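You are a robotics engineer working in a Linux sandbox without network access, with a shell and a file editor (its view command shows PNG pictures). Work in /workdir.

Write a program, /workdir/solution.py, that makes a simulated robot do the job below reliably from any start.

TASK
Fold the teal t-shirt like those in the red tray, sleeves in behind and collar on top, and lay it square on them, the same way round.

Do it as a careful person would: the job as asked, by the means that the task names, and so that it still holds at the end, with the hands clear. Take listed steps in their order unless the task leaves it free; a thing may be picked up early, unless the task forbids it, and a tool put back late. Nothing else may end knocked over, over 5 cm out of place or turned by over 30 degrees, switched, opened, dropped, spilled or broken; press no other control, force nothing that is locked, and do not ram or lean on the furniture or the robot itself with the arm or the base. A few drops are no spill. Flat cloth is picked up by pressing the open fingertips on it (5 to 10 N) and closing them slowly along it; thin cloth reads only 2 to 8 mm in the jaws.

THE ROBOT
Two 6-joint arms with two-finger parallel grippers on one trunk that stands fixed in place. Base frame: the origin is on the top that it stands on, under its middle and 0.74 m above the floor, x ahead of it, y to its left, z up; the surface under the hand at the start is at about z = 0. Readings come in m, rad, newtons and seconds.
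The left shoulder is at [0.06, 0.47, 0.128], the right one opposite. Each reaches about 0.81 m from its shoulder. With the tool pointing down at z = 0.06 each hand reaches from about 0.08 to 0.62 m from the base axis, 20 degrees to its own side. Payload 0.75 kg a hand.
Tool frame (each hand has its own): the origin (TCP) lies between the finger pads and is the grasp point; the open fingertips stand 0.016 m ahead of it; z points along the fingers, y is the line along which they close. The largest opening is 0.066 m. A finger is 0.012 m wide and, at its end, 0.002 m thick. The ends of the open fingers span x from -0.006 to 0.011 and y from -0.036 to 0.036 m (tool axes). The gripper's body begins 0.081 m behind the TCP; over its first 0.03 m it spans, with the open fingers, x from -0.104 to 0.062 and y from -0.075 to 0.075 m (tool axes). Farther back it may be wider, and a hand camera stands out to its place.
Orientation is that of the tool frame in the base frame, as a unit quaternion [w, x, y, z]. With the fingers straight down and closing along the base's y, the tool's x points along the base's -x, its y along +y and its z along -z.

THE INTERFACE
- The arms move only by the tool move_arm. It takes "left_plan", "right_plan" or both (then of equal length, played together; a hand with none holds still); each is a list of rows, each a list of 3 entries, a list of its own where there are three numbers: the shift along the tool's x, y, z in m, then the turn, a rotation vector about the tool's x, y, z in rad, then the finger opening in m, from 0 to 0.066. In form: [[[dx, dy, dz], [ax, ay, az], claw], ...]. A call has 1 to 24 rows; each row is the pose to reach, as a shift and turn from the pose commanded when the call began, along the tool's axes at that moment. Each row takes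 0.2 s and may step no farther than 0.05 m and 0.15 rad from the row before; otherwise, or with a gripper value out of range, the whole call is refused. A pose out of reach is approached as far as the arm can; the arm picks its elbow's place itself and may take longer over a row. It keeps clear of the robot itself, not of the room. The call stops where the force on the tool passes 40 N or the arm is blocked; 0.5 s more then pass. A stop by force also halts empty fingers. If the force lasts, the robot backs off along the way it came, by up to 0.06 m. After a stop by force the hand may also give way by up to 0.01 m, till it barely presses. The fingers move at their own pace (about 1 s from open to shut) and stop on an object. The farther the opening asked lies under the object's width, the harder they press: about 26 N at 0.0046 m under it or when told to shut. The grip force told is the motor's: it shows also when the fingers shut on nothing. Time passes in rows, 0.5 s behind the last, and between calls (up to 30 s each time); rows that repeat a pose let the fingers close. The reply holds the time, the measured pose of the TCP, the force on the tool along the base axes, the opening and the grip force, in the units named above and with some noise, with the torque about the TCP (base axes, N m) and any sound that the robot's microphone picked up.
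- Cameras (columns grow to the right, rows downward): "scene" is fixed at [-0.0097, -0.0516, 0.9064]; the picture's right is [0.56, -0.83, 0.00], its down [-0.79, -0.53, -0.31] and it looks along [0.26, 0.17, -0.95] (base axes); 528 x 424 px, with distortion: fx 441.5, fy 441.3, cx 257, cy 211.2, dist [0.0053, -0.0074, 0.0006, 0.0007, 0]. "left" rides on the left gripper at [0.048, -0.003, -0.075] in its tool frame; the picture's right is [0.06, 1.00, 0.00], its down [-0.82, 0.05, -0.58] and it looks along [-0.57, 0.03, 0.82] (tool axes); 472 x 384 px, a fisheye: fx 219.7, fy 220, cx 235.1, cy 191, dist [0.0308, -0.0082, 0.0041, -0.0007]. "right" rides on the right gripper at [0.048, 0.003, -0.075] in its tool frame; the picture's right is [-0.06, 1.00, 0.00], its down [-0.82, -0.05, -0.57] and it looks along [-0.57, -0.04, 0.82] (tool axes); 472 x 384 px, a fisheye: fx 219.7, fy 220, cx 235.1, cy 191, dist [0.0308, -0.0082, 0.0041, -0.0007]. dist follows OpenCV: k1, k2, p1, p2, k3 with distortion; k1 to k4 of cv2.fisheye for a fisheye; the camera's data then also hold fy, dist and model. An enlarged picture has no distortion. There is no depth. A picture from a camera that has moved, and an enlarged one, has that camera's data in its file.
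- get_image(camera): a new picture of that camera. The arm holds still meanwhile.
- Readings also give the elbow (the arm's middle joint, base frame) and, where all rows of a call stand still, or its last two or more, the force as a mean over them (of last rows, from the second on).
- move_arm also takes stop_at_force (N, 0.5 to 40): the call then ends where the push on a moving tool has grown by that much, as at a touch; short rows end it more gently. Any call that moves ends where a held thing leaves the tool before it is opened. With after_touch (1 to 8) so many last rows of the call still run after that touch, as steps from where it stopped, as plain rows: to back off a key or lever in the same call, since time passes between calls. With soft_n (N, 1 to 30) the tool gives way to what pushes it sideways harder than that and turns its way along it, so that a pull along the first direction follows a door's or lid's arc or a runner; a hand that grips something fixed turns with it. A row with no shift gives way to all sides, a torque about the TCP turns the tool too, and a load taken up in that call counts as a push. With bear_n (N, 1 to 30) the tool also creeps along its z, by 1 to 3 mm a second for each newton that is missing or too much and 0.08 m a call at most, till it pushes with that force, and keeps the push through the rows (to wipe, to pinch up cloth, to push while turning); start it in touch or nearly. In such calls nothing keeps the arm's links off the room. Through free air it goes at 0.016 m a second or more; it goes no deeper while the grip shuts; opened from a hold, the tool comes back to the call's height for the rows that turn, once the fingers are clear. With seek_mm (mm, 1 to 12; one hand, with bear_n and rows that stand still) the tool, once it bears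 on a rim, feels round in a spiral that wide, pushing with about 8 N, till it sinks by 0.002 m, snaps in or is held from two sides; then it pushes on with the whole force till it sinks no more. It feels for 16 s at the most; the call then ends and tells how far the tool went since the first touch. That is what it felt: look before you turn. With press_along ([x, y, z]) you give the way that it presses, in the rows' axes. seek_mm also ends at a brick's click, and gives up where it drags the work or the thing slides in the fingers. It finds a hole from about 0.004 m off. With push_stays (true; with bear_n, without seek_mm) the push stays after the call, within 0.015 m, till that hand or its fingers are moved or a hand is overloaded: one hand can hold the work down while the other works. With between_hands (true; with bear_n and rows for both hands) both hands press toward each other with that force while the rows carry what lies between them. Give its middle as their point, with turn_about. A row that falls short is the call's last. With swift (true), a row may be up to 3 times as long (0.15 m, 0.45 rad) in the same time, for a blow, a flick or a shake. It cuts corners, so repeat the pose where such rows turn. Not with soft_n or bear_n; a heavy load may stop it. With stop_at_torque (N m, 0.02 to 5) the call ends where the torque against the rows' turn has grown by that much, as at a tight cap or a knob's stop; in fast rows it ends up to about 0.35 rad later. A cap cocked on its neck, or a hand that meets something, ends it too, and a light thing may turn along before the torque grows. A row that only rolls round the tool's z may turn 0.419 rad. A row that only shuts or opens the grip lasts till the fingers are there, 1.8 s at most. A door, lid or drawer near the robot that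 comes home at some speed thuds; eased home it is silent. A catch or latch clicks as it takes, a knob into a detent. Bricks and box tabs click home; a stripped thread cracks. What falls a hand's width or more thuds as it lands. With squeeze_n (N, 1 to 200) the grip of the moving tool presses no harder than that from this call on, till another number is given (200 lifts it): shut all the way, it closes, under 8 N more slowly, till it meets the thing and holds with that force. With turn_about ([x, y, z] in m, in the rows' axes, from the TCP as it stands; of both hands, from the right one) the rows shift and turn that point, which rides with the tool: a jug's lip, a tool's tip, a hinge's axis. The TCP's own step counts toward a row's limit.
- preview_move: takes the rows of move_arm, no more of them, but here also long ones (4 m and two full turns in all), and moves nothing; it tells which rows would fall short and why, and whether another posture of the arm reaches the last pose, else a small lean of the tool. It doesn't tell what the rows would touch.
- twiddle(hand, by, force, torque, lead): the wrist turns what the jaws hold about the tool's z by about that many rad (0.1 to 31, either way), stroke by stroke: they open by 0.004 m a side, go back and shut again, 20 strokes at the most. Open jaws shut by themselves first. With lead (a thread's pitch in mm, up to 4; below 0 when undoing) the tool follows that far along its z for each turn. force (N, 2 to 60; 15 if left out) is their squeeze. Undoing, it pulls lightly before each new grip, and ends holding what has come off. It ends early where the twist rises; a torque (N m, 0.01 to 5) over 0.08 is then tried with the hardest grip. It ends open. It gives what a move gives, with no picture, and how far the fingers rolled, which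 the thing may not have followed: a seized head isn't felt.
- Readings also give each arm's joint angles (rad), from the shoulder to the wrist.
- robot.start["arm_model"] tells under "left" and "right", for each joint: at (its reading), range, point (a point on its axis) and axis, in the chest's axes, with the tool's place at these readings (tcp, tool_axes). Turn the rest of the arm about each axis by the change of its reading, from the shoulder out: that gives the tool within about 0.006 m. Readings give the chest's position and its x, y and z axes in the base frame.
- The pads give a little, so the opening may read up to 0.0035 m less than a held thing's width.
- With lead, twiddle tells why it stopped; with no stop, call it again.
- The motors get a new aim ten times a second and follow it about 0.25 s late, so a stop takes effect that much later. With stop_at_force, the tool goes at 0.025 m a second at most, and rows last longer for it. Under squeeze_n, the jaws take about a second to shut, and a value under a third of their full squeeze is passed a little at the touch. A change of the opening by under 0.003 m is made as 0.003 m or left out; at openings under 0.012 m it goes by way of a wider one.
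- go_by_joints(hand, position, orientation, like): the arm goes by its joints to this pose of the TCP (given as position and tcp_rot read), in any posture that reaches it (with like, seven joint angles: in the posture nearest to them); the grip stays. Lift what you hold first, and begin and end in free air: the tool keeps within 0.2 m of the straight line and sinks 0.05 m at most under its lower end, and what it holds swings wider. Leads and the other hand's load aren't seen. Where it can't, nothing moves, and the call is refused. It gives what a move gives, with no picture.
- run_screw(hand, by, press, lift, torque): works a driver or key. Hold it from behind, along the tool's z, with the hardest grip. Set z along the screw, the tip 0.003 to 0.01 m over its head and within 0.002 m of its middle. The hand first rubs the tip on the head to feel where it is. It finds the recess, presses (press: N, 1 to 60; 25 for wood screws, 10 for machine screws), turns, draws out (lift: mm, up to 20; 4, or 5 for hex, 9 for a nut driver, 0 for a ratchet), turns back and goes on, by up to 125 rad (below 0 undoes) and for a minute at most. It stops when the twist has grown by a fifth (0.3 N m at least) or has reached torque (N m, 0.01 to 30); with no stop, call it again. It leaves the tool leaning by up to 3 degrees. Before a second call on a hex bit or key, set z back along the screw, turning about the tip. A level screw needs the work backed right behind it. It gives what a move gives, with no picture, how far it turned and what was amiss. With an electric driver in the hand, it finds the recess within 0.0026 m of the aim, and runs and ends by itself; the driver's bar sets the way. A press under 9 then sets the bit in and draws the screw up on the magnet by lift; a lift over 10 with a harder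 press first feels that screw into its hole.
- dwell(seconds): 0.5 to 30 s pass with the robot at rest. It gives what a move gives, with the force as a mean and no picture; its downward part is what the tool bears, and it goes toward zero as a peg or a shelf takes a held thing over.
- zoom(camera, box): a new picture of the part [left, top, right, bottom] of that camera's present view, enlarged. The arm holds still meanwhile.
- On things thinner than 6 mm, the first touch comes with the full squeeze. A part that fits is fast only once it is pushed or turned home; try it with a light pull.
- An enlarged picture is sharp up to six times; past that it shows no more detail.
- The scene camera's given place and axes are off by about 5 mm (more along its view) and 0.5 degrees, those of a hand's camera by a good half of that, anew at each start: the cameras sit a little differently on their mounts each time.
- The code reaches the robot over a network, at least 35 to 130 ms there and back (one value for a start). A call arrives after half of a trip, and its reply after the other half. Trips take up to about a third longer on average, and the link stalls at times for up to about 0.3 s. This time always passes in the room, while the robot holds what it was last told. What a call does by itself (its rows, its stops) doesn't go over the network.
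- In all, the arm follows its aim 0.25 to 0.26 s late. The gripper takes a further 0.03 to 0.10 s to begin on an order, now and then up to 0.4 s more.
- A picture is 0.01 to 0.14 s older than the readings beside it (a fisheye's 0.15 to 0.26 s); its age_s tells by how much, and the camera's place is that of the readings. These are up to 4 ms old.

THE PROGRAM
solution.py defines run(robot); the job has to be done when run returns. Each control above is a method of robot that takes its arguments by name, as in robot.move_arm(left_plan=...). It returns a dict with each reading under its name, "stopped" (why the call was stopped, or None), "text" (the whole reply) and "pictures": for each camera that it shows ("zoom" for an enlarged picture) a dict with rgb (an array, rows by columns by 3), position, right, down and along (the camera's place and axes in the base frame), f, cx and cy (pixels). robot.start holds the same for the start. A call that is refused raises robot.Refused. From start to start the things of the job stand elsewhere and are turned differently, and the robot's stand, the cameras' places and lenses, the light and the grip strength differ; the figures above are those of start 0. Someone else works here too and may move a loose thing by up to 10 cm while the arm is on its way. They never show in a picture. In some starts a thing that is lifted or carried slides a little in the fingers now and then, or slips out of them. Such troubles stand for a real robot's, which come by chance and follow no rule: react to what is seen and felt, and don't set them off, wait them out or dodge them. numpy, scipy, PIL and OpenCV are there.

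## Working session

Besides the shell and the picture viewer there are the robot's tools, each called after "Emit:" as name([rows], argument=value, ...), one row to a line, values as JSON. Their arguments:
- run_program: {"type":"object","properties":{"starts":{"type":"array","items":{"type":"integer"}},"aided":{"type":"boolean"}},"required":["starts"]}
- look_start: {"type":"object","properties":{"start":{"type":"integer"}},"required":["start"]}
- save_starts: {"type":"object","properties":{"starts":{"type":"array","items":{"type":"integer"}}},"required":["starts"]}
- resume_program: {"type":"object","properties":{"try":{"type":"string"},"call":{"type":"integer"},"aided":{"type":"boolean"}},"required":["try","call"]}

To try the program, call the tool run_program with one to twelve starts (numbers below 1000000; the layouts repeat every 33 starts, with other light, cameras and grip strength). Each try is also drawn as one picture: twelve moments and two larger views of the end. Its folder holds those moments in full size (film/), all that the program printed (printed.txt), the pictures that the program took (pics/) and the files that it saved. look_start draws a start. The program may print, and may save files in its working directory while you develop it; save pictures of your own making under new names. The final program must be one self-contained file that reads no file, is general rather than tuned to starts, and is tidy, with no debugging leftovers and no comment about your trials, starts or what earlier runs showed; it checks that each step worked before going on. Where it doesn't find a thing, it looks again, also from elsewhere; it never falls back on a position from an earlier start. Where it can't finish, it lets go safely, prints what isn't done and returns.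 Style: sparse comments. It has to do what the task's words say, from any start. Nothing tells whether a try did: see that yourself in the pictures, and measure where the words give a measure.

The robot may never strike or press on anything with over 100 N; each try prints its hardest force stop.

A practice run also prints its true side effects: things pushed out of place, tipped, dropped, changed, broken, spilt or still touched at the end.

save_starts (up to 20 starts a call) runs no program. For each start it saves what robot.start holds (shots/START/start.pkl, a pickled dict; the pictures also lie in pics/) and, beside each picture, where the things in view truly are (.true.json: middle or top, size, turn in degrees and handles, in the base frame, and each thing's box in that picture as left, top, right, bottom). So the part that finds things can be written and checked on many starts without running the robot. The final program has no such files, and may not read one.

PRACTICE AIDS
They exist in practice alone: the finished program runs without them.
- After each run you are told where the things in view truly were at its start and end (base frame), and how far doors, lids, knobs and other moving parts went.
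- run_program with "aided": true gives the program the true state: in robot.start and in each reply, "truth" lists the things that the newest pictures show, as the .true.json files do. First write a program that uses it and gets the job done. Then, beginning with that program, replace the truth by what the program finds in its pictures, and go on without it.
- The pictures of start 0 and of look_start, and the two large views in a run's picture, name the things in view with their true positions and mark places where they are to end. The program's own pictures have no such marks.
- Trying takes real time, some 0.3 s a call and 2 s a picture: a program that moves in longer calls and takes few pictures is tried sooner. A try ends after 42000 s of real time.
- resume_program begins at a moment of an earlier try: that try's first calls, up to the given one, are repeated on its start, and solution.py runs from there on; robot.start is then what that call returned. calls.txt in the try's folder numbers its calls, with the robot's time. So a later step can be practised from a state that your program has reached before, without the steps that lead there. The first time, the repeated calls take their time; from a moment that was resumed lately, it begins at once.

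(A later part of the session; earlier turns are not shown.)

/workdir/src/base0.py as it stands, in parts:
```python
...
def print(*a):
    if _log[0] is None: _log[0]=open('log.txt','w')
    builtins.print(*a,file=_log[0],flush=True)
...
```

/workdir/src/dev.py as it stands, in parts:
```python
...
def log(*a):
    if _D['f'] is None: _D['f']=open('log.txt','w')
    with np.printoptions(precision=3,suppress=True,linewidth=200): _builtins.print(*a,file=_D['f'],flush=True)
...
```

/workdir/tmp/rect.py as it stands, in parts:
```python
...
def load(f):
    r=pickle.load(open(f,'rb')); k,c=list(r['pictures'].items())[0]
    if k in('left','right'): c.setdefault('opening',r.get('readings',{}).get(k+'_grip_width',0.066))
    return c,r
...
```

```bash
cd /workdir; awk '/LOOK folded/{f=1} f' runs/020_start304/log.txt | grep -v -E 'TEXT|pic' | head -60 | cut -c1-200
```

```text
LOOK folded 0.0417 1 bundle [0.267 0.087] 2.8 [0.189 0.221] 0.008 -0.016 0.0041 {'top_z': 0.046, 'lies_open': 0.28}
  mv214 t=348.3 w=4805 n=6  | r [0.325, -0.35, 0.352] e[-3, -4, 2] r1 F[-3, -1, -4] g66.0/0
  tray [ 0.341 -0.34 ] 4.0 [ 0.204  0.958  0.246 -0.954 -0.108 -2.515  0.766  0.717  0.458  0.954  0.108 -1.406] [467, 447] 0.96
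  TRAY err [-8.484 10.072] 0.0 [0.349, -0.35, 0.007] 94.0
  mv216 t=351.6 w=4821 n=10  | r [0.194, -0.264, 0.116] e[1, 2, 10] r1 F[1, 0, 1] g31.2/0
  rim [-0.08   0.142] [ 0.36  -0.175] -0.09 35 -0.013061434087148882
  mv218 t=352.9 w=4826 n=3  | r [0.203, -0.262, 0.028] e[2, 4, 11] r1 F[1, 1, 1] g31.2/0
  mv219 t=353.7 w=4829 n=1  | r [0.202, -0.264, 0.031] e[-1, -2, 2] r0 F[-1, -1, -4] g31.2/0
  mv220 t=355.2 w=4834 n=1  | r [0.202, -0.263, 0.032] e[-1, -1, 3] r0 F[0, 0, -3] g0.0/23
  mv221 t=356.6 w=4838 n=1  | r [0.203, -0.262, 0.034] e[0, 0, 5] r0 F[0, -2, -1] g18.0/0
  mv222 t=357.5 w=4841 n=2  | r [0.202, -0.264, 0.071] e[-1, -2, 2] r0 F[1, 0, -2] g18.0/0
  mv223 t=360.7 w=4849 n=13  | r [0.248, -0.518, 0.2] e[-3, 2, 0] r1 F[-2, 0, -3] g18.0/0
  mv225 t=362.7 w=4855 n=6  | r [0.325, -0.351, 0.352] e[-3, -5, 2] r1 F[-2, -1, -5] g65.6/0
  tray [ 0.339 -0.342] 3.9 [ 0.436  0.838  0.528 -0.89   0.014 -1.603  0.689  0.757  0.275  0.89  -0.015 -1.441] [452, 446] 0.93
  TRAY err [-9.716  7.714] -0.1 [0.349, -0.35, 0.007] 94.0
  mv227 t=366.1 w=4866 n=10  | r [0.193, -0.268, 0.115] e[1, 0, 9] r1 F[1, 2, 2] g31.5/0
  rim [-0.08   0.142] [ 0.36  -0.175] -0.09 39 -0.01438614791995313
  mv229 t=367.4 w=4871 n=3  | r [0.203, -0.266, 0.027] e[3, 2, 10] r1 F[0, 1, 2] g31.5/0
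  mv230 t=368.1 w=4875 n=1  | r [0.202, -0.269, 0.029] e[-1, -3, 1] r0 F[0, 1, -4] g31.5/0
  mv231 t=369.3 w=4881 n=1  | r [0.202, -0.27, 0.03] e[-1, -4, 2] r0 F[0, 0, -3] g0.0/22
  mv232 t=370.2 w=4885 n=1  | r [0.202, -0.268, 0.031] e[-1, -2, 3] r0 F[-1, -1, -3] g18.0/0
  mv233 t=371.1 w=4890 n=2  | r [0.202, -0.27, 0.07] e[-2, -4, 3] r0 F[0, 0, -3] g18.0/0
  mv234 t=374.3 w=4906 n=13  | r [0.247, -0.519, 0.199] e[-3, 1, -1] r1 F[-2, 0, -3] g18.0/0
  mv236 t=376.2 w=4917 n=6  | r [0.322, -0.353, 0.354] e[-5, -5, 4] r1 F[-3, -2, -3] g65.6/0
  tray [ 0.341 -0.34 ] 4.0 [ 0.288  0.818  0.237 -0.933 -0.081 -2.453  0.762  0.69   0.431  0.933  0.081 -1.382] [470, 447] 0.96
  TRAY err [-8.238  9.701] 0.0 [0.349, -0.35, 0.007] 94.0
  mv238 t=379.1 w=4929 n=10  | r [0.193, -0.266, 0.116] e[0, 0, 10] r1 F[0, 1, 2] g31.9/0
  rim [-0.08   0.142] [ 0.36  -0.175] -0.09 36 -0.012241663311299417
  mv240 t=380.4 w=4938 n=3  | r [0.2, -0.263, 0.028] e[0, 3, 10] r1 F[0, 1, 2] g31.9/0
  mv241 t=381.1 w=4942 n=1  | r [0.198, -0.267, 0.031] e[-3, -4, 3] r0 F[0, -1, -3] g31.9/0
  mv242 t=382.3 w=4948 n=1  | r [0.198, -0.266, 0.032] e[-3, -2, 4] r0 F[0, -1, -4] g0.0/26
  mv243 t=383.4 w=4954 n=1  | r [0.198, -0.266, 0.032] e[-2, -2, 4] r0 F[1, 1, -2] g18.0/0
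  mv244 t=384.4 w=4957 n=2  | r [0.198, -0.266, 0.071] e[-3, -3, 2] r0 F[0, 1, -2] g18.0/0
  mv245 t=387.5 w=4966 n=13  | r [0.248, -0.52, 0.2] e[-2, 0, 0] r1 F[-2, 1, -2] g18.0/0
  mv247 t=389.5 w=4972 n=6  | r [0.325, -0.351, 0.356] e[-3, -5, 6] r1 F[-3, -1, -4] g65.6/0
  tray [ 0.34  -0.343] 3.9 [ 0.403  0.804  0.595 -0.837  0.071 -1.453  0.687  0.701  0.191  0.837 -0.072 -1.41 ] [459, 447] 0.94
  TRAY err [-9.315  6.976] -0.1 [0.349, -0.35, 0.007] 94.0
  mv249 t=392.4 w=4982 n=10  | r [0.195, -0.27, 0.114] e[3, -1, 8] r1 F[1, 0, 2] g33.7/0
  rim [-0.08   0.142] [ 0.36  -0.175] -0.09 38 -0.013901797739175853
  mv251 t=393.7 w=4987 n=3  | r [0.203, -0.267, 0.026] e[2, 1, 9] r1 F[0, 1, 2] g33.7/0
  mv252 t=394.4 w=4989 n=1  | r [0.2, -0.271, 0.029] e[-2, -4, 1] r0 F[0, -1, -4] g33.7/0
  mv253 t=395.6 w=4992 n=1  | r [0.201, -0.271, 0.029] e[-2, -4, 2] r0 F[0, 0, -3] g0.0/26
  mv254 t=396.5 w=4994 n=1  | r [0.201, -0.271, 0.03] e[-1, -4, 2] r0 F[1, 1, -3] g18.0/0
  mv255 t=397.4 w=4997 n=2  | r [0.202, -0.27, 0.069] e[-1, -3, 1] r0 F[0, 0, -4] g18.0/0
  mv256 t=400.6 w=5005 n=13  | r [0.248, -0.519, 0.2] e[-2, 1, 0] r1 F[-3, 1, -3] g18.0/0
  mv258 t=402.5 w=5011 n=6  | r [0.323, -0.352, 0.354] e[-4, -4, 4] r1 F[-3, -1, -3] g65.6/0
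  tray [ 0.34  -0.341] 3.9 [ 0.312  0.926  0.371 -0.814 -0.041 -2.151  0.804  0.705  0.319  0.814  0.04  -1.398] [470, 450] 0.97
  TRAY err [-9.274  9.408] -0.1 [0.349, -0.35, 0.007] 94.0
  mv260 t=405.3 w=5020 n=10  | r [0.195, -0.264, 0.118] e[2, 2, 12] r1 F[1, 0, 1] g31.9/0
  rim [-0.08   0.142] [ 0.36  -0.175] -0.09 36 -0.014208016588068986
  mv262 t=406.6 w=5025 n=3  | r [0.203, -0.262, 0.028] e[2, 4, 11] r1 F[1, 1, 2] g31.9/0
  mv263 t=407.4 w=5027 n=1  | r [0.201, -0.265, 0.031] e[-2, -3, 3] r0 F[0, 0, -3] g31.9/0
  mv264 t=408.5 w=5031 n=1  | r [0.201, -0.265, 0.032] e[-2, -3, 3] r0 F[-1, 0, -3] g0.0/25
  mv265 t=409.4 w=5033 n=1  | r [0.201, -0.264, 0.032] e[-2, -2, 4] r0 F[1, 2, -2] g18.0/0
  mv266 t=410.4 w=5038 n=2  | r [0.201, -0.265, 0.069] e[-2, -3, 0] r0 F[1, 0, -3] g18.0/0
  mv267 t=413.5 w=5048 n=13  | r [0.248, -0.518, 0.2] e[-2, 2, 0] r1 F[-2, 1, -3] g18.0/0
  mv269 t=415.6 w=5054 n=6  | r [0.324, -0.352, 0.355] e[-3, -5, 5] r1 F[-3, -2, -4] g65.8/0
  tray [ 0.34  -0.341] 4.0 [ 0.209  0.925  0.275 -0.977 -0.085 -2.4    0.704  0.782  0.445  0.977  0.085 -1.344] [462, 447] 0.95
  TRAY err [-8.987  9.208] 0.0 [0.349, -0.35, 0.007] 94.0
  mv271 t=418.9 w=5065 n=10  | r [0.196, -0.264, 0.114] e[3, 3, 8] r1 F[0, 1, 2] g31.2/0
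```

```bash
cd /workdir; cat > tmp/park.py <<'E'
import re,sys,glob
for d in sorted(glob.glob('/workdir/runs/'+sys.argv[1])):
    print(d[-12:])
    for h,y in (('l','0.4[5-9]|0.50'),('r','-0.5[0-4]|-0.49')):
        out=[]
        for l in open(d+'/log.txt'):
            m=re.search(r'\| '+h+r' \[0\.2[2-7]\d*, ('+y+r')\d*, 0\.(1[7-9]|2[0-3]?)\d*\] e\[(-?\d+), (-?\d+), (-?\d+)\]',l)
            if m: out.append(f"{float(re.search(r't=([0-9.]+)',l)[1]):.0f}:{m[3]},{m[4]},{m[5]}")
        print('  ',h,' '.join(out[:int(sys.argv[2])]))
E
python3 tmp/park.py '020_start299' 45;  python3 tmp/park.py '020_start304' 40; python3 tmp/park.py '020_start309' 30; grep -c 'short by' runs/020_*/log.txt
```

```text
020_start299
   l 2:-1,0,-1 6:-1,0,0 34:3,0,-1 56:-6,1,-4 76:-5,1,-5 108:2,-2,-2 132:-1,0,2 162:-2,-2,14 187:-2,-3,16 236:1,-1,17 257:4,1,19 278:2,0,20 299:4,0,20 320:2,-1,17 342:3,-1,16 362:1,-2,16 393:3,0,18 418:-1,0,15
   r 2:-1,3,0 34:3,1,-1 56:-4,2,-5 62:-3,1,-2 88:-3,2,-3 94:-3,7,-3 122:3,2,-5 128:-6,3,-4 137:-3,2,-4 162:0,0,8 187:3,0,10 193:-2,2,9 213:-2,4,9 236:2,0,11 257:-2,1,8 278:-3,2,7 320:1,2,10 342:-1,2,11 393:0,1,10 418:1,0,9
020_start304
   l 3:1,-1,2 96:3,0,-1 116:-3,-1,-2 138:4,0,1 166:-1,-3,-1 190:-6,-2,-2 210:-3,-1,-2 233:2,-2,-1 255:3,-1,1 276:-3,-1,-2 288:-3,-2,-3 315:3,0,0 346:-2,-3,-2 563:2,2,-1 588:3,0,0 612:-3,-2,-2 634:3,-1,-3 657:-3,-1,-2 682:-4,0,-5 701:-4,-2,-3 726:3,-1,-1 745:3,-2,-1 765:-3,-3,-2 781:0,1,-5 812:4,-1,-2 847:-2,-1,-3 906:1,0,-1
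   r 3:2,-1,-2 18:2,0,-3 37:-2,1,-7 51:-3,0,-5 67:-1,0,-5 71:0,0,-2 96:3,1,-4 116:-5,1,-7 138:-4,0,-4 166:-4,2,-6 190:-5,2,-8 210:-5,4,-6 233:2,-1,4 255:0,-2,4 276:-5,2,0 302:-1,3,1 329:-2,0,1 346:-3,0,-1 361:-3,2,0 374:-3,1,-1 388:-2,0,0 401:-2,1,0 414:-2,2,0 428:-4,2,0 442:-3,2,0 455:-3,1,0 468:-5,1,0 481:-3,3,1 495:-3,1,-1 508:-2,1,1 522:-3,0,-1 535:-3,1,0 539:0,-2,2 543:0,-1,4 563:2,0,3 588:2,1,2 612:-5,-1,-1 634:-3,3,-1 657:-3,0,0 682:-5,1,-1
020_start309
   l 2:1,0,0 17:-3,-2,-4 21:-1,1,-2 48:-1,-2,-3 52:0,-3,-2 75:2,-1,-1 95:-6,-2,-4 109:-5,0,-5 135:0,-1,-2 168:-4,0,-4 184:-3,-1,-5 188:0,-2,-1 210:2,0,-1 214:0,-3,-1 227:-2,2,-7 231:-1,0,-1
   r 2:1,1,-3 38:-1,2,1 75:2,1,0 95:-4,2,-4 121:-2,2,-5 149:1,1,-2 168:-3,3,-4 210:3,3,-2
runs/020_start297/log.txt:1
runs/020_start299/log.txt:0
runs/020_start304/log.txt:0
runs/020_start305/log.txt:2
runs/020_start309/log.txt:0
runs/020_start312/log.txt:0
```

```bash
cd /workdir; awk '{ if (match($0,/ t=[0-9.]+/)) t=substr($0,RSTART+3,RLENGTH-3)+0; if (t>=131 && t<=192) print }' runs/020_start299/log.txt | grep -v -E 'pic|TEXT' | cut -c1-210; echo; awk '{ if (match($0,/ t=[0-9.]+/)) t=substr($0,RSTART+3,RLENGTH-3)+0; if (t>=209 && t<=234) print }' runs/020_start304/log.txt | grep -v -E 'pic|TEXT' | cut -c1-210
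```

```text
  mv84 t=131.6 w=1725 n=5  | l [0.249, 0.48, 0.202] e[-1, 0, 2] r1 F[3, 0, 2] g65.5/0
  mv86 t=134.6 w=1734 n=10  | r [0.099, -0.168, 0.299] e[0, -2, -1] r1 F[0, -4, -3] g65.5/0
  mv88 t=137.4 w=1746 n=10  | r [0.248, -0.518, 0.196] e[-3, 2, -4] r1 F[-3, 1, -1] g65.5/0
  mv90 t=140.2 w=1757 n=10  | r [0.098, -0.17, 0.3] e[-1, -3, -1] r1 F[0, -4, -3] g65.5/0
LOOK s 0.0783 2 hem 0.7363455 ['heaped'] {'top_z': 0.036, 'lies_open': 0.54}
flat 0.23720486 sun 0.0 [0.352 0.011] -1.633557337732118
  mv92 t=143.8 w=1772 n=13  | l [0.1, -0.001, 0.058] e[2, 1, 4] r1 F[0, 0, 2] g31.4/0 | r [0.51, -0.013, 0.054] e[-1, 0, 0] r0 F[-2, -2, 1] g33.6/0
  aim [0.098 0.002] [-0.01  -0.008] 0.97 0.68
  aim [ 0.511 -0.009] [-0.002  0.008] 0.94 0.86
  mv95 t=145.2 w=1788 n=4  | l [0.09, -0.006, 0.035] e[4, 0, 24] r1 F[0, 0, 2] g31.4/0 | r [0.508, -0.008, 0.027] e[1, 0, 16] r0 F[0, 1, 3] g33.6/0
  mv96 t=146.0 w=1804 n=1  | l [0.09, 0.0, 0.035] e[4, 6, 9] r2 F[0, 1, -2] g31.4/0
  mv97 t=148.4 w=1851 n=1  | l [0.09, -0.0, 0.037] e[3, 5, 11] r1 F[0, 1, -2] g0.5/0 | r [0.505, -0.004, 0.025] e[-1, 4, 14] r0 F[-4, -3, 4] g0.0/11
  mv98 t=149.3 w=1868 n=1  | l [0.09, 0.0, 0.042] e[3, 6, 6] r2 F[1, -2, -3] g0.5/0 | r [0.504, -0.006, 0.037] e[-3, 2, 1] r1 F[-2, -2, -2] g0.0/11
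  mv99 t=150.7 w=1890 n=1  | l [0.09, -0.0, 0.043] e[3, 6, 7] r2 F[-1, 0, -3] g39.6/0 | r [0.504, -0.006, 0.038] e[-2, 2, 2] r1 F[-1, 0, -2] g40.1/0
  mv100 t=151.7 w=1906 n=2  | l [0.093, -0.01, 0.033] e[2, 2, 22] r1 F[0, 2, 1] g39.6/0 | r [0.501, -0.01, 0.024] e[1, 3, 13] r1 F[5, 2, 7] g40.3/0
  mv101 t=152.5 w=1920 n=1  | l [0.093, -0.008, 0.036] e[2, 4, 11] r1 F[0, 2, -2] g39.6/0
  mv102 t=155.9 w=1986 n=1  | l [0.094, -0.01, 0.038] e[3, 2, 13] r1 F[0, 1, -2] g0.0/26 | r [0.498, -0.008, 0.024] e[-2, 4, 13] r0 F[-3, -1, 3] g1.9/16
MISSED the fingers shut on nothing
  mv103 t=157.5 w=2022 n=1  | l [0.094, -0.01, 0.038] e[3, 2, 13] r1 F[0, -4, -1] g40.1/0 | r [0.504, -0.012, 0.025] e[4, 1, 14] r1 F[0, 0, 4] g39.8/0
  mv104 t=158.5 w=2041 n=2  | l [0.094, -0.008, 0.069] e[3, 3, 5] r2 F[-1, -1, -3] g40.1/0 | r [0.498, -0.03, 0.043] e[0, 2, -3] r1 F[7, 6, -1] g40.1/0
  mv105 t=162.3 w=2060 n=16  | l [0.248, 0.478, 0.214] e[-2, -2, 14] r1 F[-1, 0, -2] g40.1/0 | r [0.25, -0.52, 0.208] e[0, 0, 8] r1 F[4, -1, 1] g40.1/0
  mv107 t=165.1 w=2071 n=10  | r [0.1, -0.171, 0.31] e[-1, -2, 10] r1 F[-1, -3, -3] g66.0/0
LOOK s 0.0788 2 hem 0.7171283 ['heaped'] {'top_z': 0.036, 'lies_open': 0.53}
flat 0.23023893 sun 0.0 [0.254 0.018] -1.556957476751434
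  mv109 t=168.6 w=2082 n=12  | l [0.111, 0.001, 0.078] e[5, -1, 24] r1 F[0, 0, 1] g31.7/0 | r [0.516, -0.014, 0.063] e[1, -4, 9] r0 F[-8, -5, 0] g31.4/0
  aim [0.106 0.006] [-0.01 -0.01] 0.97 0.76
  aim [ 0.515 -0.006] [-0.002  0.004] 0.95 0.94
  mv112 t=170.3 w=2096 n=4  | l [0.098, -0.005, 0.036] e[5, -1, 25] r1 F[0, -1, 1] g31.7/0 | r [0.511, -0.008, 0.026] e[2, 0, 15] r0 F[1, 1, 4] g31.4/0
  mv113 t=171.1 w=2108 n=1  | l [0.098, -0.001, 0.038] e[5, 3, 11] r1 F[0, 2, -2] g31.7/0
  mv114 t=173.3 w=2146 n=1  | l [0.097, -0.002, 0.04] e[4, 3, 13] r1 F[0, 1, -2] g0.0/0 | r [0.508, -0.005, 0.025] e[-1, 3, 14] r0 F[3, 2, 4] g0.0/26
  mv115 t=174.1 w=2159 n=1  | l [0.097, -0.001, 0.044] e[4, 4, 7] r2 F[0, 0, -2] g0.0/0 | r [0.505, -0.008, 0.028] e[-4, 0, -7] r2 F[-1, 0, -2] g0.0/26
  mv116 t=175.5 w=2183 n=1  | l [0.097, -0.001, 0.044] e[4, 4, 8] r2 F[0, -3, -1] g40.1/0 | r [0.506, -0.008, 0.032] e[-3, 0, -4] r2 F[-1, 0, -2] g40.1/0
  mv117 t=176.5 w=2202 n=2  | l [0.103, -0.01, 0.034] e[4, 0, 23] r1 F[-1, 0, 1] g40.1/0 | r [0.504, -0.011, 0.024] e[1, 3, 13] r1 F[5, 4, 8] g40.3/0
  mv118 t=177.3 w=2220 n=1  | l [0.103, -0.007, 0.036] e[4, 3, 12] r1 F[1, 2, -3] g40.1/0
  mv119 t=180.6 w=2296 n=1  | l [0.103, -0.008, 0.037] e[4, 3, 13] r1 F[-1, 1, -2] g0.0/26 | r [0.503, -0.01, 0.024] e[0, 4, 14] r1 F[3, 2, 7] g2.2/17
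MISSED the fingers shut on nothing
  mv120 t=182.0 w=2317 n=1  | l [0.103, -0.008, 0.038] e[4, 2, 13] r1 F[-1, 2, -2] g40.1/0 | r [0.507, -0.013, 0.025] e[4, 0, 14] r1 F[-1, -2, 4] g40.1/0
  mv121 t=183.0 w=2332 n=2  | l [0.102, -0.006, 0.07] e[4, 4, 6] r2 F[0, 0, -3] g40.1/0 | r [0.503, -0.031, 0.04] e[1, 2, -5] r1 F[8, 7, -2] g40.3/0
  mv122 t=186.8 w=2352 n=16  | l [0.248, 0.477, 0.216] e[-2, -3, 16] r1 F[-2, 1, -3] g40.1/0 | r [0.253, -0.52, 0.21] e[3, 0, 10] r1 F[3, -1, 1] g40.3/0
  mv124 t=189.6 w=2360 n=10  | r [0.102, -0.174, 0.31] e[-1, -3, 10] r0 F[0, -3, -3] g66.0/0
LOOK s 0.0789 2 hem 0.7186001 ['heaped'] {'top_z': 0.036, 'lies_open': 0.53}
flat 0.23046799 sun 0.0 [0.254 0.018] -1.5555966069009897

  mv126 t=209.5 w=2555 n=12  | l [0.247, 0.48, 0.198] e[-3, -1, -2] r1 F[-2, 0, -1] g23.8/0 | r [0.245, -0.516, 0.194] e[-5, 4, -6] r1 F[-3, -1, -2] g23.5/0
  mv128 t=212.5 w=2565 n=11  | l [0.055, 0.152, 0.297] e[0, 0, -3] r1 F[0, 3, -3] g66.0/0
LOOK s 0.1327 2 hem 0.98055714 ['heaped', 'spread', 'laid', 'turned over', 'laid', 'laid', 'laid'] {'top_z': 0.031, 'lies_open': 0.87}
flat 0.028223015 sun 0.0 [0.083 0.084] -0.016384140517999628
  mv130 t=217.4 w=2582 n=20  | l [0.411, 0.256, 0.051] e[3, -2, 4] r0 F[1, -1, 3] g40.5/0 | r [0.106, -0.051, 0.052] e[1, 2, 6] r1 F[1, 1, 2] g39.6/0
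  aim [0.408 0.257] [-0.006  0.   ] 0.98 0.9
  aim [ 0.104 -0.054] [-0.008  0.008] 0.96 0.88
  mv133 t=219.3 w=2621 n=3  | l [0.404, 0.259, 0.019] e[5, -2, 8] r1 F[-2, 1, 14] g39.2/1 | r [0.098, -0.047, 0.023] e[2, 2, 11] r1 F[0, 2, 2] g39.6/0
  mv134 t=222.6 w=2721 n=1  | l [0.404, 0.258, 0.019] e[5, -2, 8] r1 F[0, 0, 14] g4.2/17 | r [0.097, -0.047, 0.021] e[1, 2, 10] r1 F[0, -2, 2] g5.3/17
  got [0.002 0.   ] [ 0.    -0.002]
  mv135 t=225.5 w=2824 n=12  | l [0.17, 0.303, 0.412] e[-1, -3, -4] r1 F[0, -2, -3] g4.0/16 | r [0.172, -0.133, 0.415] e[-1, 3, -1] r1 F[0, 2, -3] g5.3/17
  mv136 t=228.3 w=2970 n=11  | l [0.456, 0.294, 0.032] e[-3, 0, 2] r1 F[-3, 0, 1] g4.0/16 | r [0.454, -0.126, 0.037] e[-5, -1, 7] r1 F[-5, -3, 0] g5.1/17
  mv137 t=229.6 w=3019 n=1  | l [0.458, 0.294, 0.031] e[-1, -1, 1] r0 F[-2, 1, 2] g39.8/0 | r [0.456, -0.126, 0.037] e[-3, -1, 7] r0 F[-5, -4, 0] g40.0/0
  mv138 t=230.6 w=3044 n=2  | l [0.456, 0.295, 0.059] e[-3, 0, -11] r1 F[1, -1, -3] g39.8/0 | r [0.455, -0.127, 0.061] e[-4, -2, -9] r1 F[1, 0, -3] g40.0/0
  mv139 t=233.3 w=3076 n=11  | l [0.252, 0.478, 0.199] e[2, -2, -1] r1 F[2, -1, 1] g39.8/0 | r [0.252, -0.521, 0.204] e[2, -1, 4] r1 F[3, -1, 2] g40.0/0
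LOOK s 0.0816 1 hem 0.64663506 ['heaped', 'spread', 'laid', 'turned over', 'laid', 'laid', 'laid', 'spread'] {'top_z': 0.036, 'lies_open': 0.54}
```

```bash
cd /workdir; grep -A1 -E '  mv95 |  mv100 ' runs/020_start299/log.txt | cut -c1-700; ls runs/020_start299 | grep -v pkl; python3 - <<'E'
import pickle,glob
f=sorted(glob.glob('/workdir/runs/020_start299/r*_left.pkl'))[5]
r=pickle.load(open(f,'rb')); print(r.keys()); print(r['text'][:1500]); print(r['readings'].keys())
E
grep -h -o -E '(row|rows) [0-9]+[^)]{0,120}' runs/0*/log.txt | sed -E 's/[0-9.]+/N/g' | sort | uniq -c | sort -rn | head
```

```text
  mv95 t=145.2 w=1788 n=4  | l [0.09, -0.006, 0.035] e[4, 0, 24] r1 F[0, 0, 2] g31.4/0 | r [0.508, -0.008, 0.027] e[1, 0, 16] r0 F[0, 1, 3] g33.6/0
   TEXT   0.0, 0.803, 0.405, 1.068, -0.953] right_elbow: [0.2741, -0.2921, 0.2548] left joints allow a turn about the tool's z of: [0.0, 0.0] right joints allow a turn about the tool's z of: [4.014, -2.094] chest position: [-0.0001, 0.0, 0.1281] chest axes: [[1.0, 0.0, 0.0], [0.0, 1.0, 0.0], [0.0, 0.0, 1.0]]
--
  mv100 t=151.7 w=1906 n=2  | l [0.093, -0.01, 0.033] e[2, 2, 22] r1 F[0, 2, 1] g39.6/0 | r [0.501, -0.01, 0.024] e[1, 3, 13] r1 F[5, 2, 7] g40.3/0
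   TEXT  , 0.422, 1.037, -0.963] right_elbow: [0.2711, -0.2941, 0.263] left joints allow a turn about the tool's z of: [1.047, -3.142] right joints allow a turn about the tool's z of: [4.014, -2.094] chest position: [-0.0001, 0.0, 0.1281] chest axes: [[1.0, 0.0, 0.0001], [0.0, 1.0, 0.0], [-0.0001, 0.0, 1.0]]
calls.txt
log.txt
printed.txt
solution.py
dict_keys(['stopped', 'text', 'taken', 'truth', 'pictures', 'readings'])
taken
dict_keys(['stopped', 'time_s', 'left_position', 'left_tcp_rot', 'left_force', 'left_wrist_torque', 'left_grip_width', 'left_grip_force', 'left_joint angles', 'left_elbow', 'right_position', 'right_tcp_rot', 'right_force', 'right_wrist_torque', 'right_grip_width', 'right_grip_force', 'right_joint angles', 'right_elbow', "left joints allow a turn about the tool's z of", 'chest position', 'chest axes'])
     15 row N (right hand
     14 row N (left hand
      2 row N (row N: the arm would meet the robot's body; short by N m and N rad
      1 row N: the arm would meet the other arm; short by N m and N rad
```

```bash
cd /workdir; sed -n '93,97p' runs/020_start299/calls.txt | cut -c1-900; head -c 600 runs/020_start299/printed.txt; grep -h -E 'row [0-9]+ \(' runs/0*/log.txt | cut -c1-420 | sort | uniq | head -8;  grep -h -E "robot's body" runs/0*/log.txt | cut -c1-420
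```

```text
93 143.9 s get_image
94 144.0 s get_image
95 145.2 s move_arm
96 146.0 s move_arm
97 148.4 s move_arm
Setback: injected strip
Setback: the shirt could not be laid flat
Not done: the shirt is not folded and stacked
   TEXT   chest position: [-0.0001, 0.0, 0.1279] chest axes: [[1.0, 0.0, 0.0], [0.0, 1.0, 0.0], [0.0, 0.0, 1.0]] stops so far: 1, the hardest at 40 N stopped in row 7 (left hand): the force on the tool passed its limit at 40 N (the readings are from after the stop); the commanded pose is now the measured one
   TEXT  0.0967, -0.4131, 0.426] left joints allow a turn about the tool's z of: [4.189, -1.745] chest position: [-0.0, 0.0001, 0.1279] chest axes: [[1.0, 0.0, 0.0], [0.0, 1.0, -0.0001], [0.0, 0.0001, 1.0]] stopped in row 1 (left hand): the held thing left the tool; the commanded pose is now the measured one
   TEXT  ] chest position: [0.0, 0.0001, 0.128] chest axes: [[1.0, 0.0, 0.0], [0.0, 1.0, 0.0], [0.0, 0.0, 1.0]] stops so far: 1, the hardest at 44 N stopped in row 7 (right hand): the force on the tool passed its limit at 44 N (the readings are from after the stop); the commanded pose is now the measured one
   TEXT  chest position: [-0.0, -0.0002, 0.128] chest axes: [[1.0, 0.0, 0.0], [0.0, 1.0, 0.0], [0.0, 0.0, 1.0]] stops so far: 1, the hardest at 45 N stopped in row 1 (right hand): the force on the tool passed its limit at 45 N (the readings are from after the stop); the commanded pose is now the measured one
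   TEXT  e tool's z of: [3.665, -2.269] right joints allow a turn about the tool's z of: [2.269, -3.665] chest position: [0.0, 0.0001, 0.128] chest axes: [[1.0, 0.0, 0.0], [0.0, 1.0, 0.0], [0.0, 0.0, 1.0]] stopped in row 14 (left hand): the held thing left the tool; the commanded pose is now the measured one
   TEXT  est position: [0.0002, 0.0001, 0.1281] chest axes: [[1.0, 0.0, 0.0], [0.0, 1.0, 0.0], [0.0, 0.0, 1.0]] stops so far: 1, the hardest at 44 N stopped in row 7 (right hand): the force on the tool passed its limit at 44 N (the readings are from after the stop); the commanded pose is now the measured one
   TEXT  hest position: [0.0001, 0.0002, 0.128] chest axes: [[1.0, 0.0, 0.0], [0.0, 1.0, 0.0], [0.0, 0.0, 1.0]] stops so far: 1, the hardest at 45 N stopped in row 1 (right hand): the force on the tool passed its limit at 45 N (the readings are from after the stop); the commanded pose is now the measured one
   TEXT  hest position: [0.0001, 0.0002, 0.128] chest axes: [[1.0, 0.0, 0.0], [0.0, 1.0, 0.0], [0.0, 0.0, 1.0]] stops so far: 2, the hardest at 45 N stopped in row 1 (right hand): the force on the tool passed its limit at 43 N (the readings are from after the stop); the commanded pose is now the measured one
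   TEXT  t of reach, approached as far as the arm can: row 7 (row 7: the arm would meet the robot's body; short by 0.018 m and 0.14 rad) right joints allow a turn about the tool's z of: [0.0, -0.524] chest position: [0.0, -0.0001, 0.1278] chest axes: [[1.0, 0.0, 0.0], [0.0, 1.0, 0.0001], [0.0, -0.0001, 1.0]]
right hand out of reach, approached as far as the arm can: row 7 (row 7: the arm would meet the robot's body; short by 0.018 m and 0.14 rad)
   TEXT   2: the arm would meet the robot's body; short by 0.005 m and 0.0 rad) left joints allow a turn about the tool's z of: [4.887, -1.222] right joints allow a turn about the tool's z of: [2.269, -1.222] chest position: [0.0, 0.0001, 0.128] chest axes: [[1.0, 0.0, 0.0], [0.0, 1.0, 0.0], [0.0, 0.0, 1.0]]
```

```bash
cd /workdir; awk '/LOOK pile/{f=1} f' runs/020_start312/log.txt | grep -v -E 'pic|^(left|right|chest)' | cut -c1-230 | sed -E 's/\[ ?[-0-9. e]{60,}\]/[..]/' | head -70
```

```text
LOOK pile 0.042 3 INSPECT [-0.006  0.005] 10.4 [0.198 0.212] off 0.031 out 0.006 {'top_z': 0.091, 'lies_open': 0.29}
  mv323 t=540.8 w=7580 n=9  | r [0.249, -0.519, 0.197] e[-1, 1, -3] r1 F[2, 0, 2] g66.0/0
  mv326 t=544.4 w=7595 n=12  | r [0.219, -0.145, 0.11] e[0, 2, 5] r1 F[1, -1, 1] g31.5/0
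  rim [-0.08   0.142] [ 0.36 -0.26] -1.15 45 -0.004936120675089667
  mv328 t=546.2 w=7628 n=3  | r [0.222, -0.143, 0.023] e[0, 4, 6] r1 F[-1, 1, 4] g31.3/0
  mv329 t=547.1 w=7662 n=1  | r [0.22, -0.144, 0.024] e[-1, -1, 0] r0 F[0, -3, 0] g31.3/0
  mv330 t=548.4 w=7710 n=1  | r [0.22, -0.144, 0.024] e[-1, -1, 0] r1 F[0, -1, 1] g3.7/32
  mv331 t=550.8 w=7791 n=9  | r [0.39, -0.102, 0.024] e[-1, -1, 2] r2 F[-4, -5, -2] g3.7/32
  mv332 t=552.3 w=7817 n=1  | r [0.39, -0.102, 0.024] e[-1, -1, 2] r2 F[-1, -1, -1] g17.7/0
  mv333 t=553.3 w=7848 n=2  | r [0.39, -0.102, 0.05] e[-2, -1, -12] r1 F[1, 2, -3] g17.7/0
  mv334 t=556.1 w=7870 n=11  | r [0.249, -0.518, 0.192] e[-1, 2, -8] r1 F[2, -1, 0] g17.7/0
  mv336 t=558.4 w=7878 n=7  | r [0.343, -0.272, 0.348] e[0, 0, -2] r1 F[-4, -3, -3] g65.5/0
  tray [ 0.348 -0.263] 109.8 [..] [204, 249] 0.42
  TRAY err [-8.476  1.764] -1.2 [0.356, -0.265, 0.007] 21.0
  mv338 t=560.8 w=7886 n=7  | r [0.378, -0.102, 0.114] e[-1, -1, 8] r1 F[0, 0, 2] g31.9/0
  rim [-0.08   0.142] [ 0.36 -0.26] -1.15 37 -0.007776041525733163
  mv340 t=562.3 w=7905 n=3  | r [0.38, -0.102, 0.026] e[0, 3, 9] r1 F[1, 2, 4] g31.8/0
  mv341 t=563.2 w=7940 n=1  | r [0.379, -0.103, 0.028] e[-1, -1, 2] r0 F[-4, -4, 1] g31.9/0
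  mv342 t=564.4 w=7978 n=1  | r [0.38, -0.104, 0.029] e[0, -1, 2] r2 F[-2, -4, 0] g3.7/32
  mv343 t=566.9 w=8052 n=9  | r [0.515, -0.212, 0.028] e[-2, 13, 6] r4 F[4, 3, 9] g4.0/32
  mv344 t=568.8 w=8092 n=1  | r [0.515, -0.212, 0.028] e[-2, 13, 6] r5 F[0, 0, 0] g17.7/0
  mv345 t=569.8 w=8121 n=2  | r [0.513, -0.227, 0.047] e[-4, -2, -15] r5 F[2, 0, -2] g17.7/0
  mv346 t=572.7 w=8159 n=11  | r [0.276, -0.546, 0.192] e[26, -26, -8] r5 F[2, -2, 1] g17.7/0
   TEXT  ight_grip_force: 0.1 right_joint angles: [-0.367, -0.424, 0.0, 2.11, 0.035, 1.456, -0.456] right_elbow: [-0.0048, -0.445, 0.426] right joints allow a turn about the tool's z of: [3.491, -2.443] chest position: [-0.0002, -
  mv348 t=575.0 w=8168 n=7  | r [0.34, -0.292, 0.346] e[-3, -20, -4] r5 F[-3, -2, -4] g66.0/0
  tray [ 0.35  -0.265] 47.2 [..] [146, 208] 0.29
  TRAY err [-10.444  -1.117] -0.8 [0.36, -0.264, 0.007] -42.0
  mv350 t=578.7 w=8182 n=11  | r [0.507, -0.221, 0.109] e[-1, -3, 3] r5 F[-1, -2, 2] g31.0/0
  rim [-0.08   0.142] [ 0.36 -0.26] -0.73 33 0.00589802802834416
  mv352 t=580.2 w=8208 n=3  | r [0.513, -0.215, 0.026] e[3, 0, 9] r5 F[2, 2, 5] g30.7/0
  mv353 t=581.0 w=8232 n=1  | r [0.512, -0.216, 0.028] e[-2, -1, 1] r5 F[-6, -3, 0] g31.0/0
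  mv354 t=582.3 w=8260 n=1  | r [0.512, -0.216, 0.028] e[-1, -1, 1] r4 F[-1, 0, 0] g3.7/32
  mv355 t=584.2 w=8283 n=6  | r [0.524, -0.317, 0.027] e[11, 13, 5] r9 F[4, 4, 9] g4.0/32
  mv356 t=586.0 w=8308 n=1  | r [0.524, -0.317, 0.027] e[0, 0, 0] r1 F[-1, 1, 0] g17.7/0
  mv357 t=587.1 w=8335 n=2  | r [0.517, -0.329, 0.047] e[-6, -11, -21] r1 F[1, 0, -4] g17.7/0
   TEXT   right_grip_force: 0.1 right_joint angles: [0.288, 0.508, 0.0, 1.454, 0.028, 1.164, 1.585] right_elbow: [0.2499, -0.4139, 0.361] right joints allow a turn about the tool's z of: [1.396, -4.538] chest position: [-0.0002, -
  mv358 t=588.5 w=8372 n=4  | r [0.516, -0.329, 0.223] e[-1, 0, 3] r0 F[0, 0, -2] g17.7/0
  mv359 t=590.8 w=8380 n=1  | r [0.25, -0.519, 0.198] e[0, 1, -2] r1 F[3, 0, 2] g17.7/0
   RESET time_s: 590.8
  mv361 t=593.0 w=8390 n=7  | r [0.333, -0.277, 0.344] e[0, 0, -6] r1 F[-4, -3, -4] g66.0/0
  tray [ 0.361 -0.285] 13.5 [..] [190, 214] 0.38
  mv363 t=594.3 w=8397 n=1  | r [0.346, -0.294, 0.345] e[0, 1, -5] r1 F[-1, -2, -2] g66.0/0
  tray [ 0.361 -0.286] 13.5 [..] [180, 214] 0.36
  mv365 t=596.8 w=8407 n=7  | r [0.25, -0.519, 0.201] e[0, 1, 1] r1 F[2, -1, 2] g66.0/0
  mv366 t=598.6 w=8413 n=6  | l [0.322, 0.309, 0.349] e[-5, 0, -1] r0 F[-2, 2, -3] g66.0/0
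  mv368 t=600.8 w=8423 n=6  | l [0.251, 0.478, 0.201] e[1, -2, 1] r1 F[2, 0, 1] g66.0/0
  mv369 t=602.9 w=8431 n=7  | r [0.241, -0.26, 0.346] e[0, 0, -4] r1 F[-2, -2, -4] g66.0/0
  tray [ 0.357 -0.281] 13.5 [..] [207, 214] 0.42
  mv371 t=604.5 w=8439 n=3  | r [0.341, -0.291, 0.344] e[-1, 0, -6] r1 F[-3, -1, -2] g66.0/0
  tray [ 0.361 -0.286] 13.5 [..] [206, 214] 0.42
  mv373 t=606.2 w=8446 n=4  | r [0.279, -0.126, 0.343] e[0, 1, -7] r1 F[-3, -4, -4] g66.0/0
  tray [ 0.357 -0.281] 193.5 [..] [192, 214] 0.39
  mv375 t=608.0 w=8455 n=4  | r [0.346, -0.287, 0.341] e[4, 3, -9] r1 F[4, 3, 3] g66.0/0
  tray [ 0.363 -0.286] 13.5 [..] [171, 214] 0.34
  mv377 t=609.5 w=8462 n=2  | r [0.393, -0.312, 0.344] e[-1, 0, -6] r1 F[-4, -1, -3] g66.0/0
  tray [ 0.357 -0.282] 193.5 [..] [187, 214] 0.38
  mv379 t=611.0 w=8468 n=2  | r [0.347, -0.289, 0.342] e[5, 4, -8] r1 F[4, 2, 4] g66.0/0
  tray [ 0.36  -0.285] 13.5 [..] [166, 214] 0.34
  mv381 t=613.4 w=8477 n=7  | r [0.252, -0.52, 0.196] e[2, 0, -4] r1 F[3, -1, 3] g66.0/0
  mv382 t=615.8 w=8485 n=9  | l [0.191, 0.168, 0.346] e[-2, 1, -4] r1 F[-1, 4, -4] g66.0/0
  tray [ 0.355 -0.274] 13.3 [..] [234, 214] 0.46
  mv384 t=618.4 w=8495 n=8  | l [0.249, 0.479, 0.202] e[-1, -1, 2] r1 F[0, 0, 2] g66.0/0
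  mv385 t=620.5 w=8503 n=7  | r [0.338, -0.283, 0.345] e[0, 2, -5] r1 F[-4, -2, -4] g66.0/0
  tray [ 0.361 -0.285] 13.5 [..] [196, 214] 0.39
GAVE UP Traceback (most recent call last):
  File "solution.py", line 1133, in run
    step()
    ~~~~^^
  File "solution.py", line 879, in put_tray_back
    self.slide_tray(Frame(self.home.origin + 0.015 * away, self.home.turn), 0.023)
```

```bash
cd /workdir; awk '/LOOK pile/{f=1} f' runs/020_start304/log.txt | grep -v -E 'pic|TEXT|^(left|right|chest)' | cut -c1-170 | sed -E 's/\[ ?[-0-9. e]{60,}\]/[..]/' | grep -E 'rim|tray|TRAY|g[0-9]\.' | head -40
```

```text
  rim [-0.08   0.142] [ 0.36 -0.26] -1.15 39 -0.01494067175348246
  mv602 t=912.2 w=11586 n=1  | r [0.232, -0.11, 0.02] e[0, 0, -1] r0 F[-1, -2, 6] g3.7/33
  mv603 t=914.4 w=11715 n=8  | r [0.386, -0.104, 0.02] e[-7, 2, -2] r3 F[-5, -5, 6] g3.7/33
  tray [ 0.359 -0.271] 113.2 [..] [353, 382] 0.72
  TRAY err [-5.657  6.875] 0.2 [0.365, -0.278, 0.007] 23.0
  rim [-0.08   0.142] [ 0.36 -0.26] -1.15 38 -0.005541919199607739
  mv614 t=926.5 w=11975 n=1  | r [0.383, -0.109, 0.02] e[2, 0, -1] r0 F[3, 2, 10] g3.7/33
  mv615 t=928.8 w=12051 n=9  | r [0.51, -0.206, 0.02] e[-5, 9, -2] r3 F[4, 4, 8] g3.7/33
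  tray [ 0.349 -0.261] 50.5 [..] [206, 351] 0.42
  TRAY err [-9.806 13.994] -0.5 [0.359, -0.275, 0.007] -39.0
  rim [-0.08   0.142] [ 0.36 -0.26] -0.75 30 -0.00039192191625531114
  mv626 t=942.0 w=12247 n=1  | r [0.505, -0.207, 0.02] e[0, -1, -1] r0 F[-1, 0, 8] g3.7/33
  mv627 t=943.7 w=12282 n=6  | r [0.511, -0.316, 0.02] e[0, 8, -2] r3 F[6, 4, 8] g4.0/33
  tray [ 0.349 -0.279] 11.2 [..] [272, 482] 0.56
  TRAY err [-7.598  6.483] 0.2 [0.357, -0.285, 0.007] -79.0
  rim [-0.08   0.142] [ 0.185 -0.195] 0.02 40 0.009239738757524221
  mv638 t=957.5 w=12653 n=1  | r [0.51, -0.325, 0.02] e[0, -1, -1] r0 F[-1, 0, 6] g4.0/33
  mv639 t=959.7 w=12754 n=8  | r [0.352, -0.24, 0.02] e[7, -3, -2] r1 F[6, 3, 5] g3.7/33
  tray [ 0.188 -0.199] 11.4 [..] [314, 486] 0.64
  TRAY err [-9.566  4.23 ] 0.4 [0.198, -0.203, 0.007] -79.0
```

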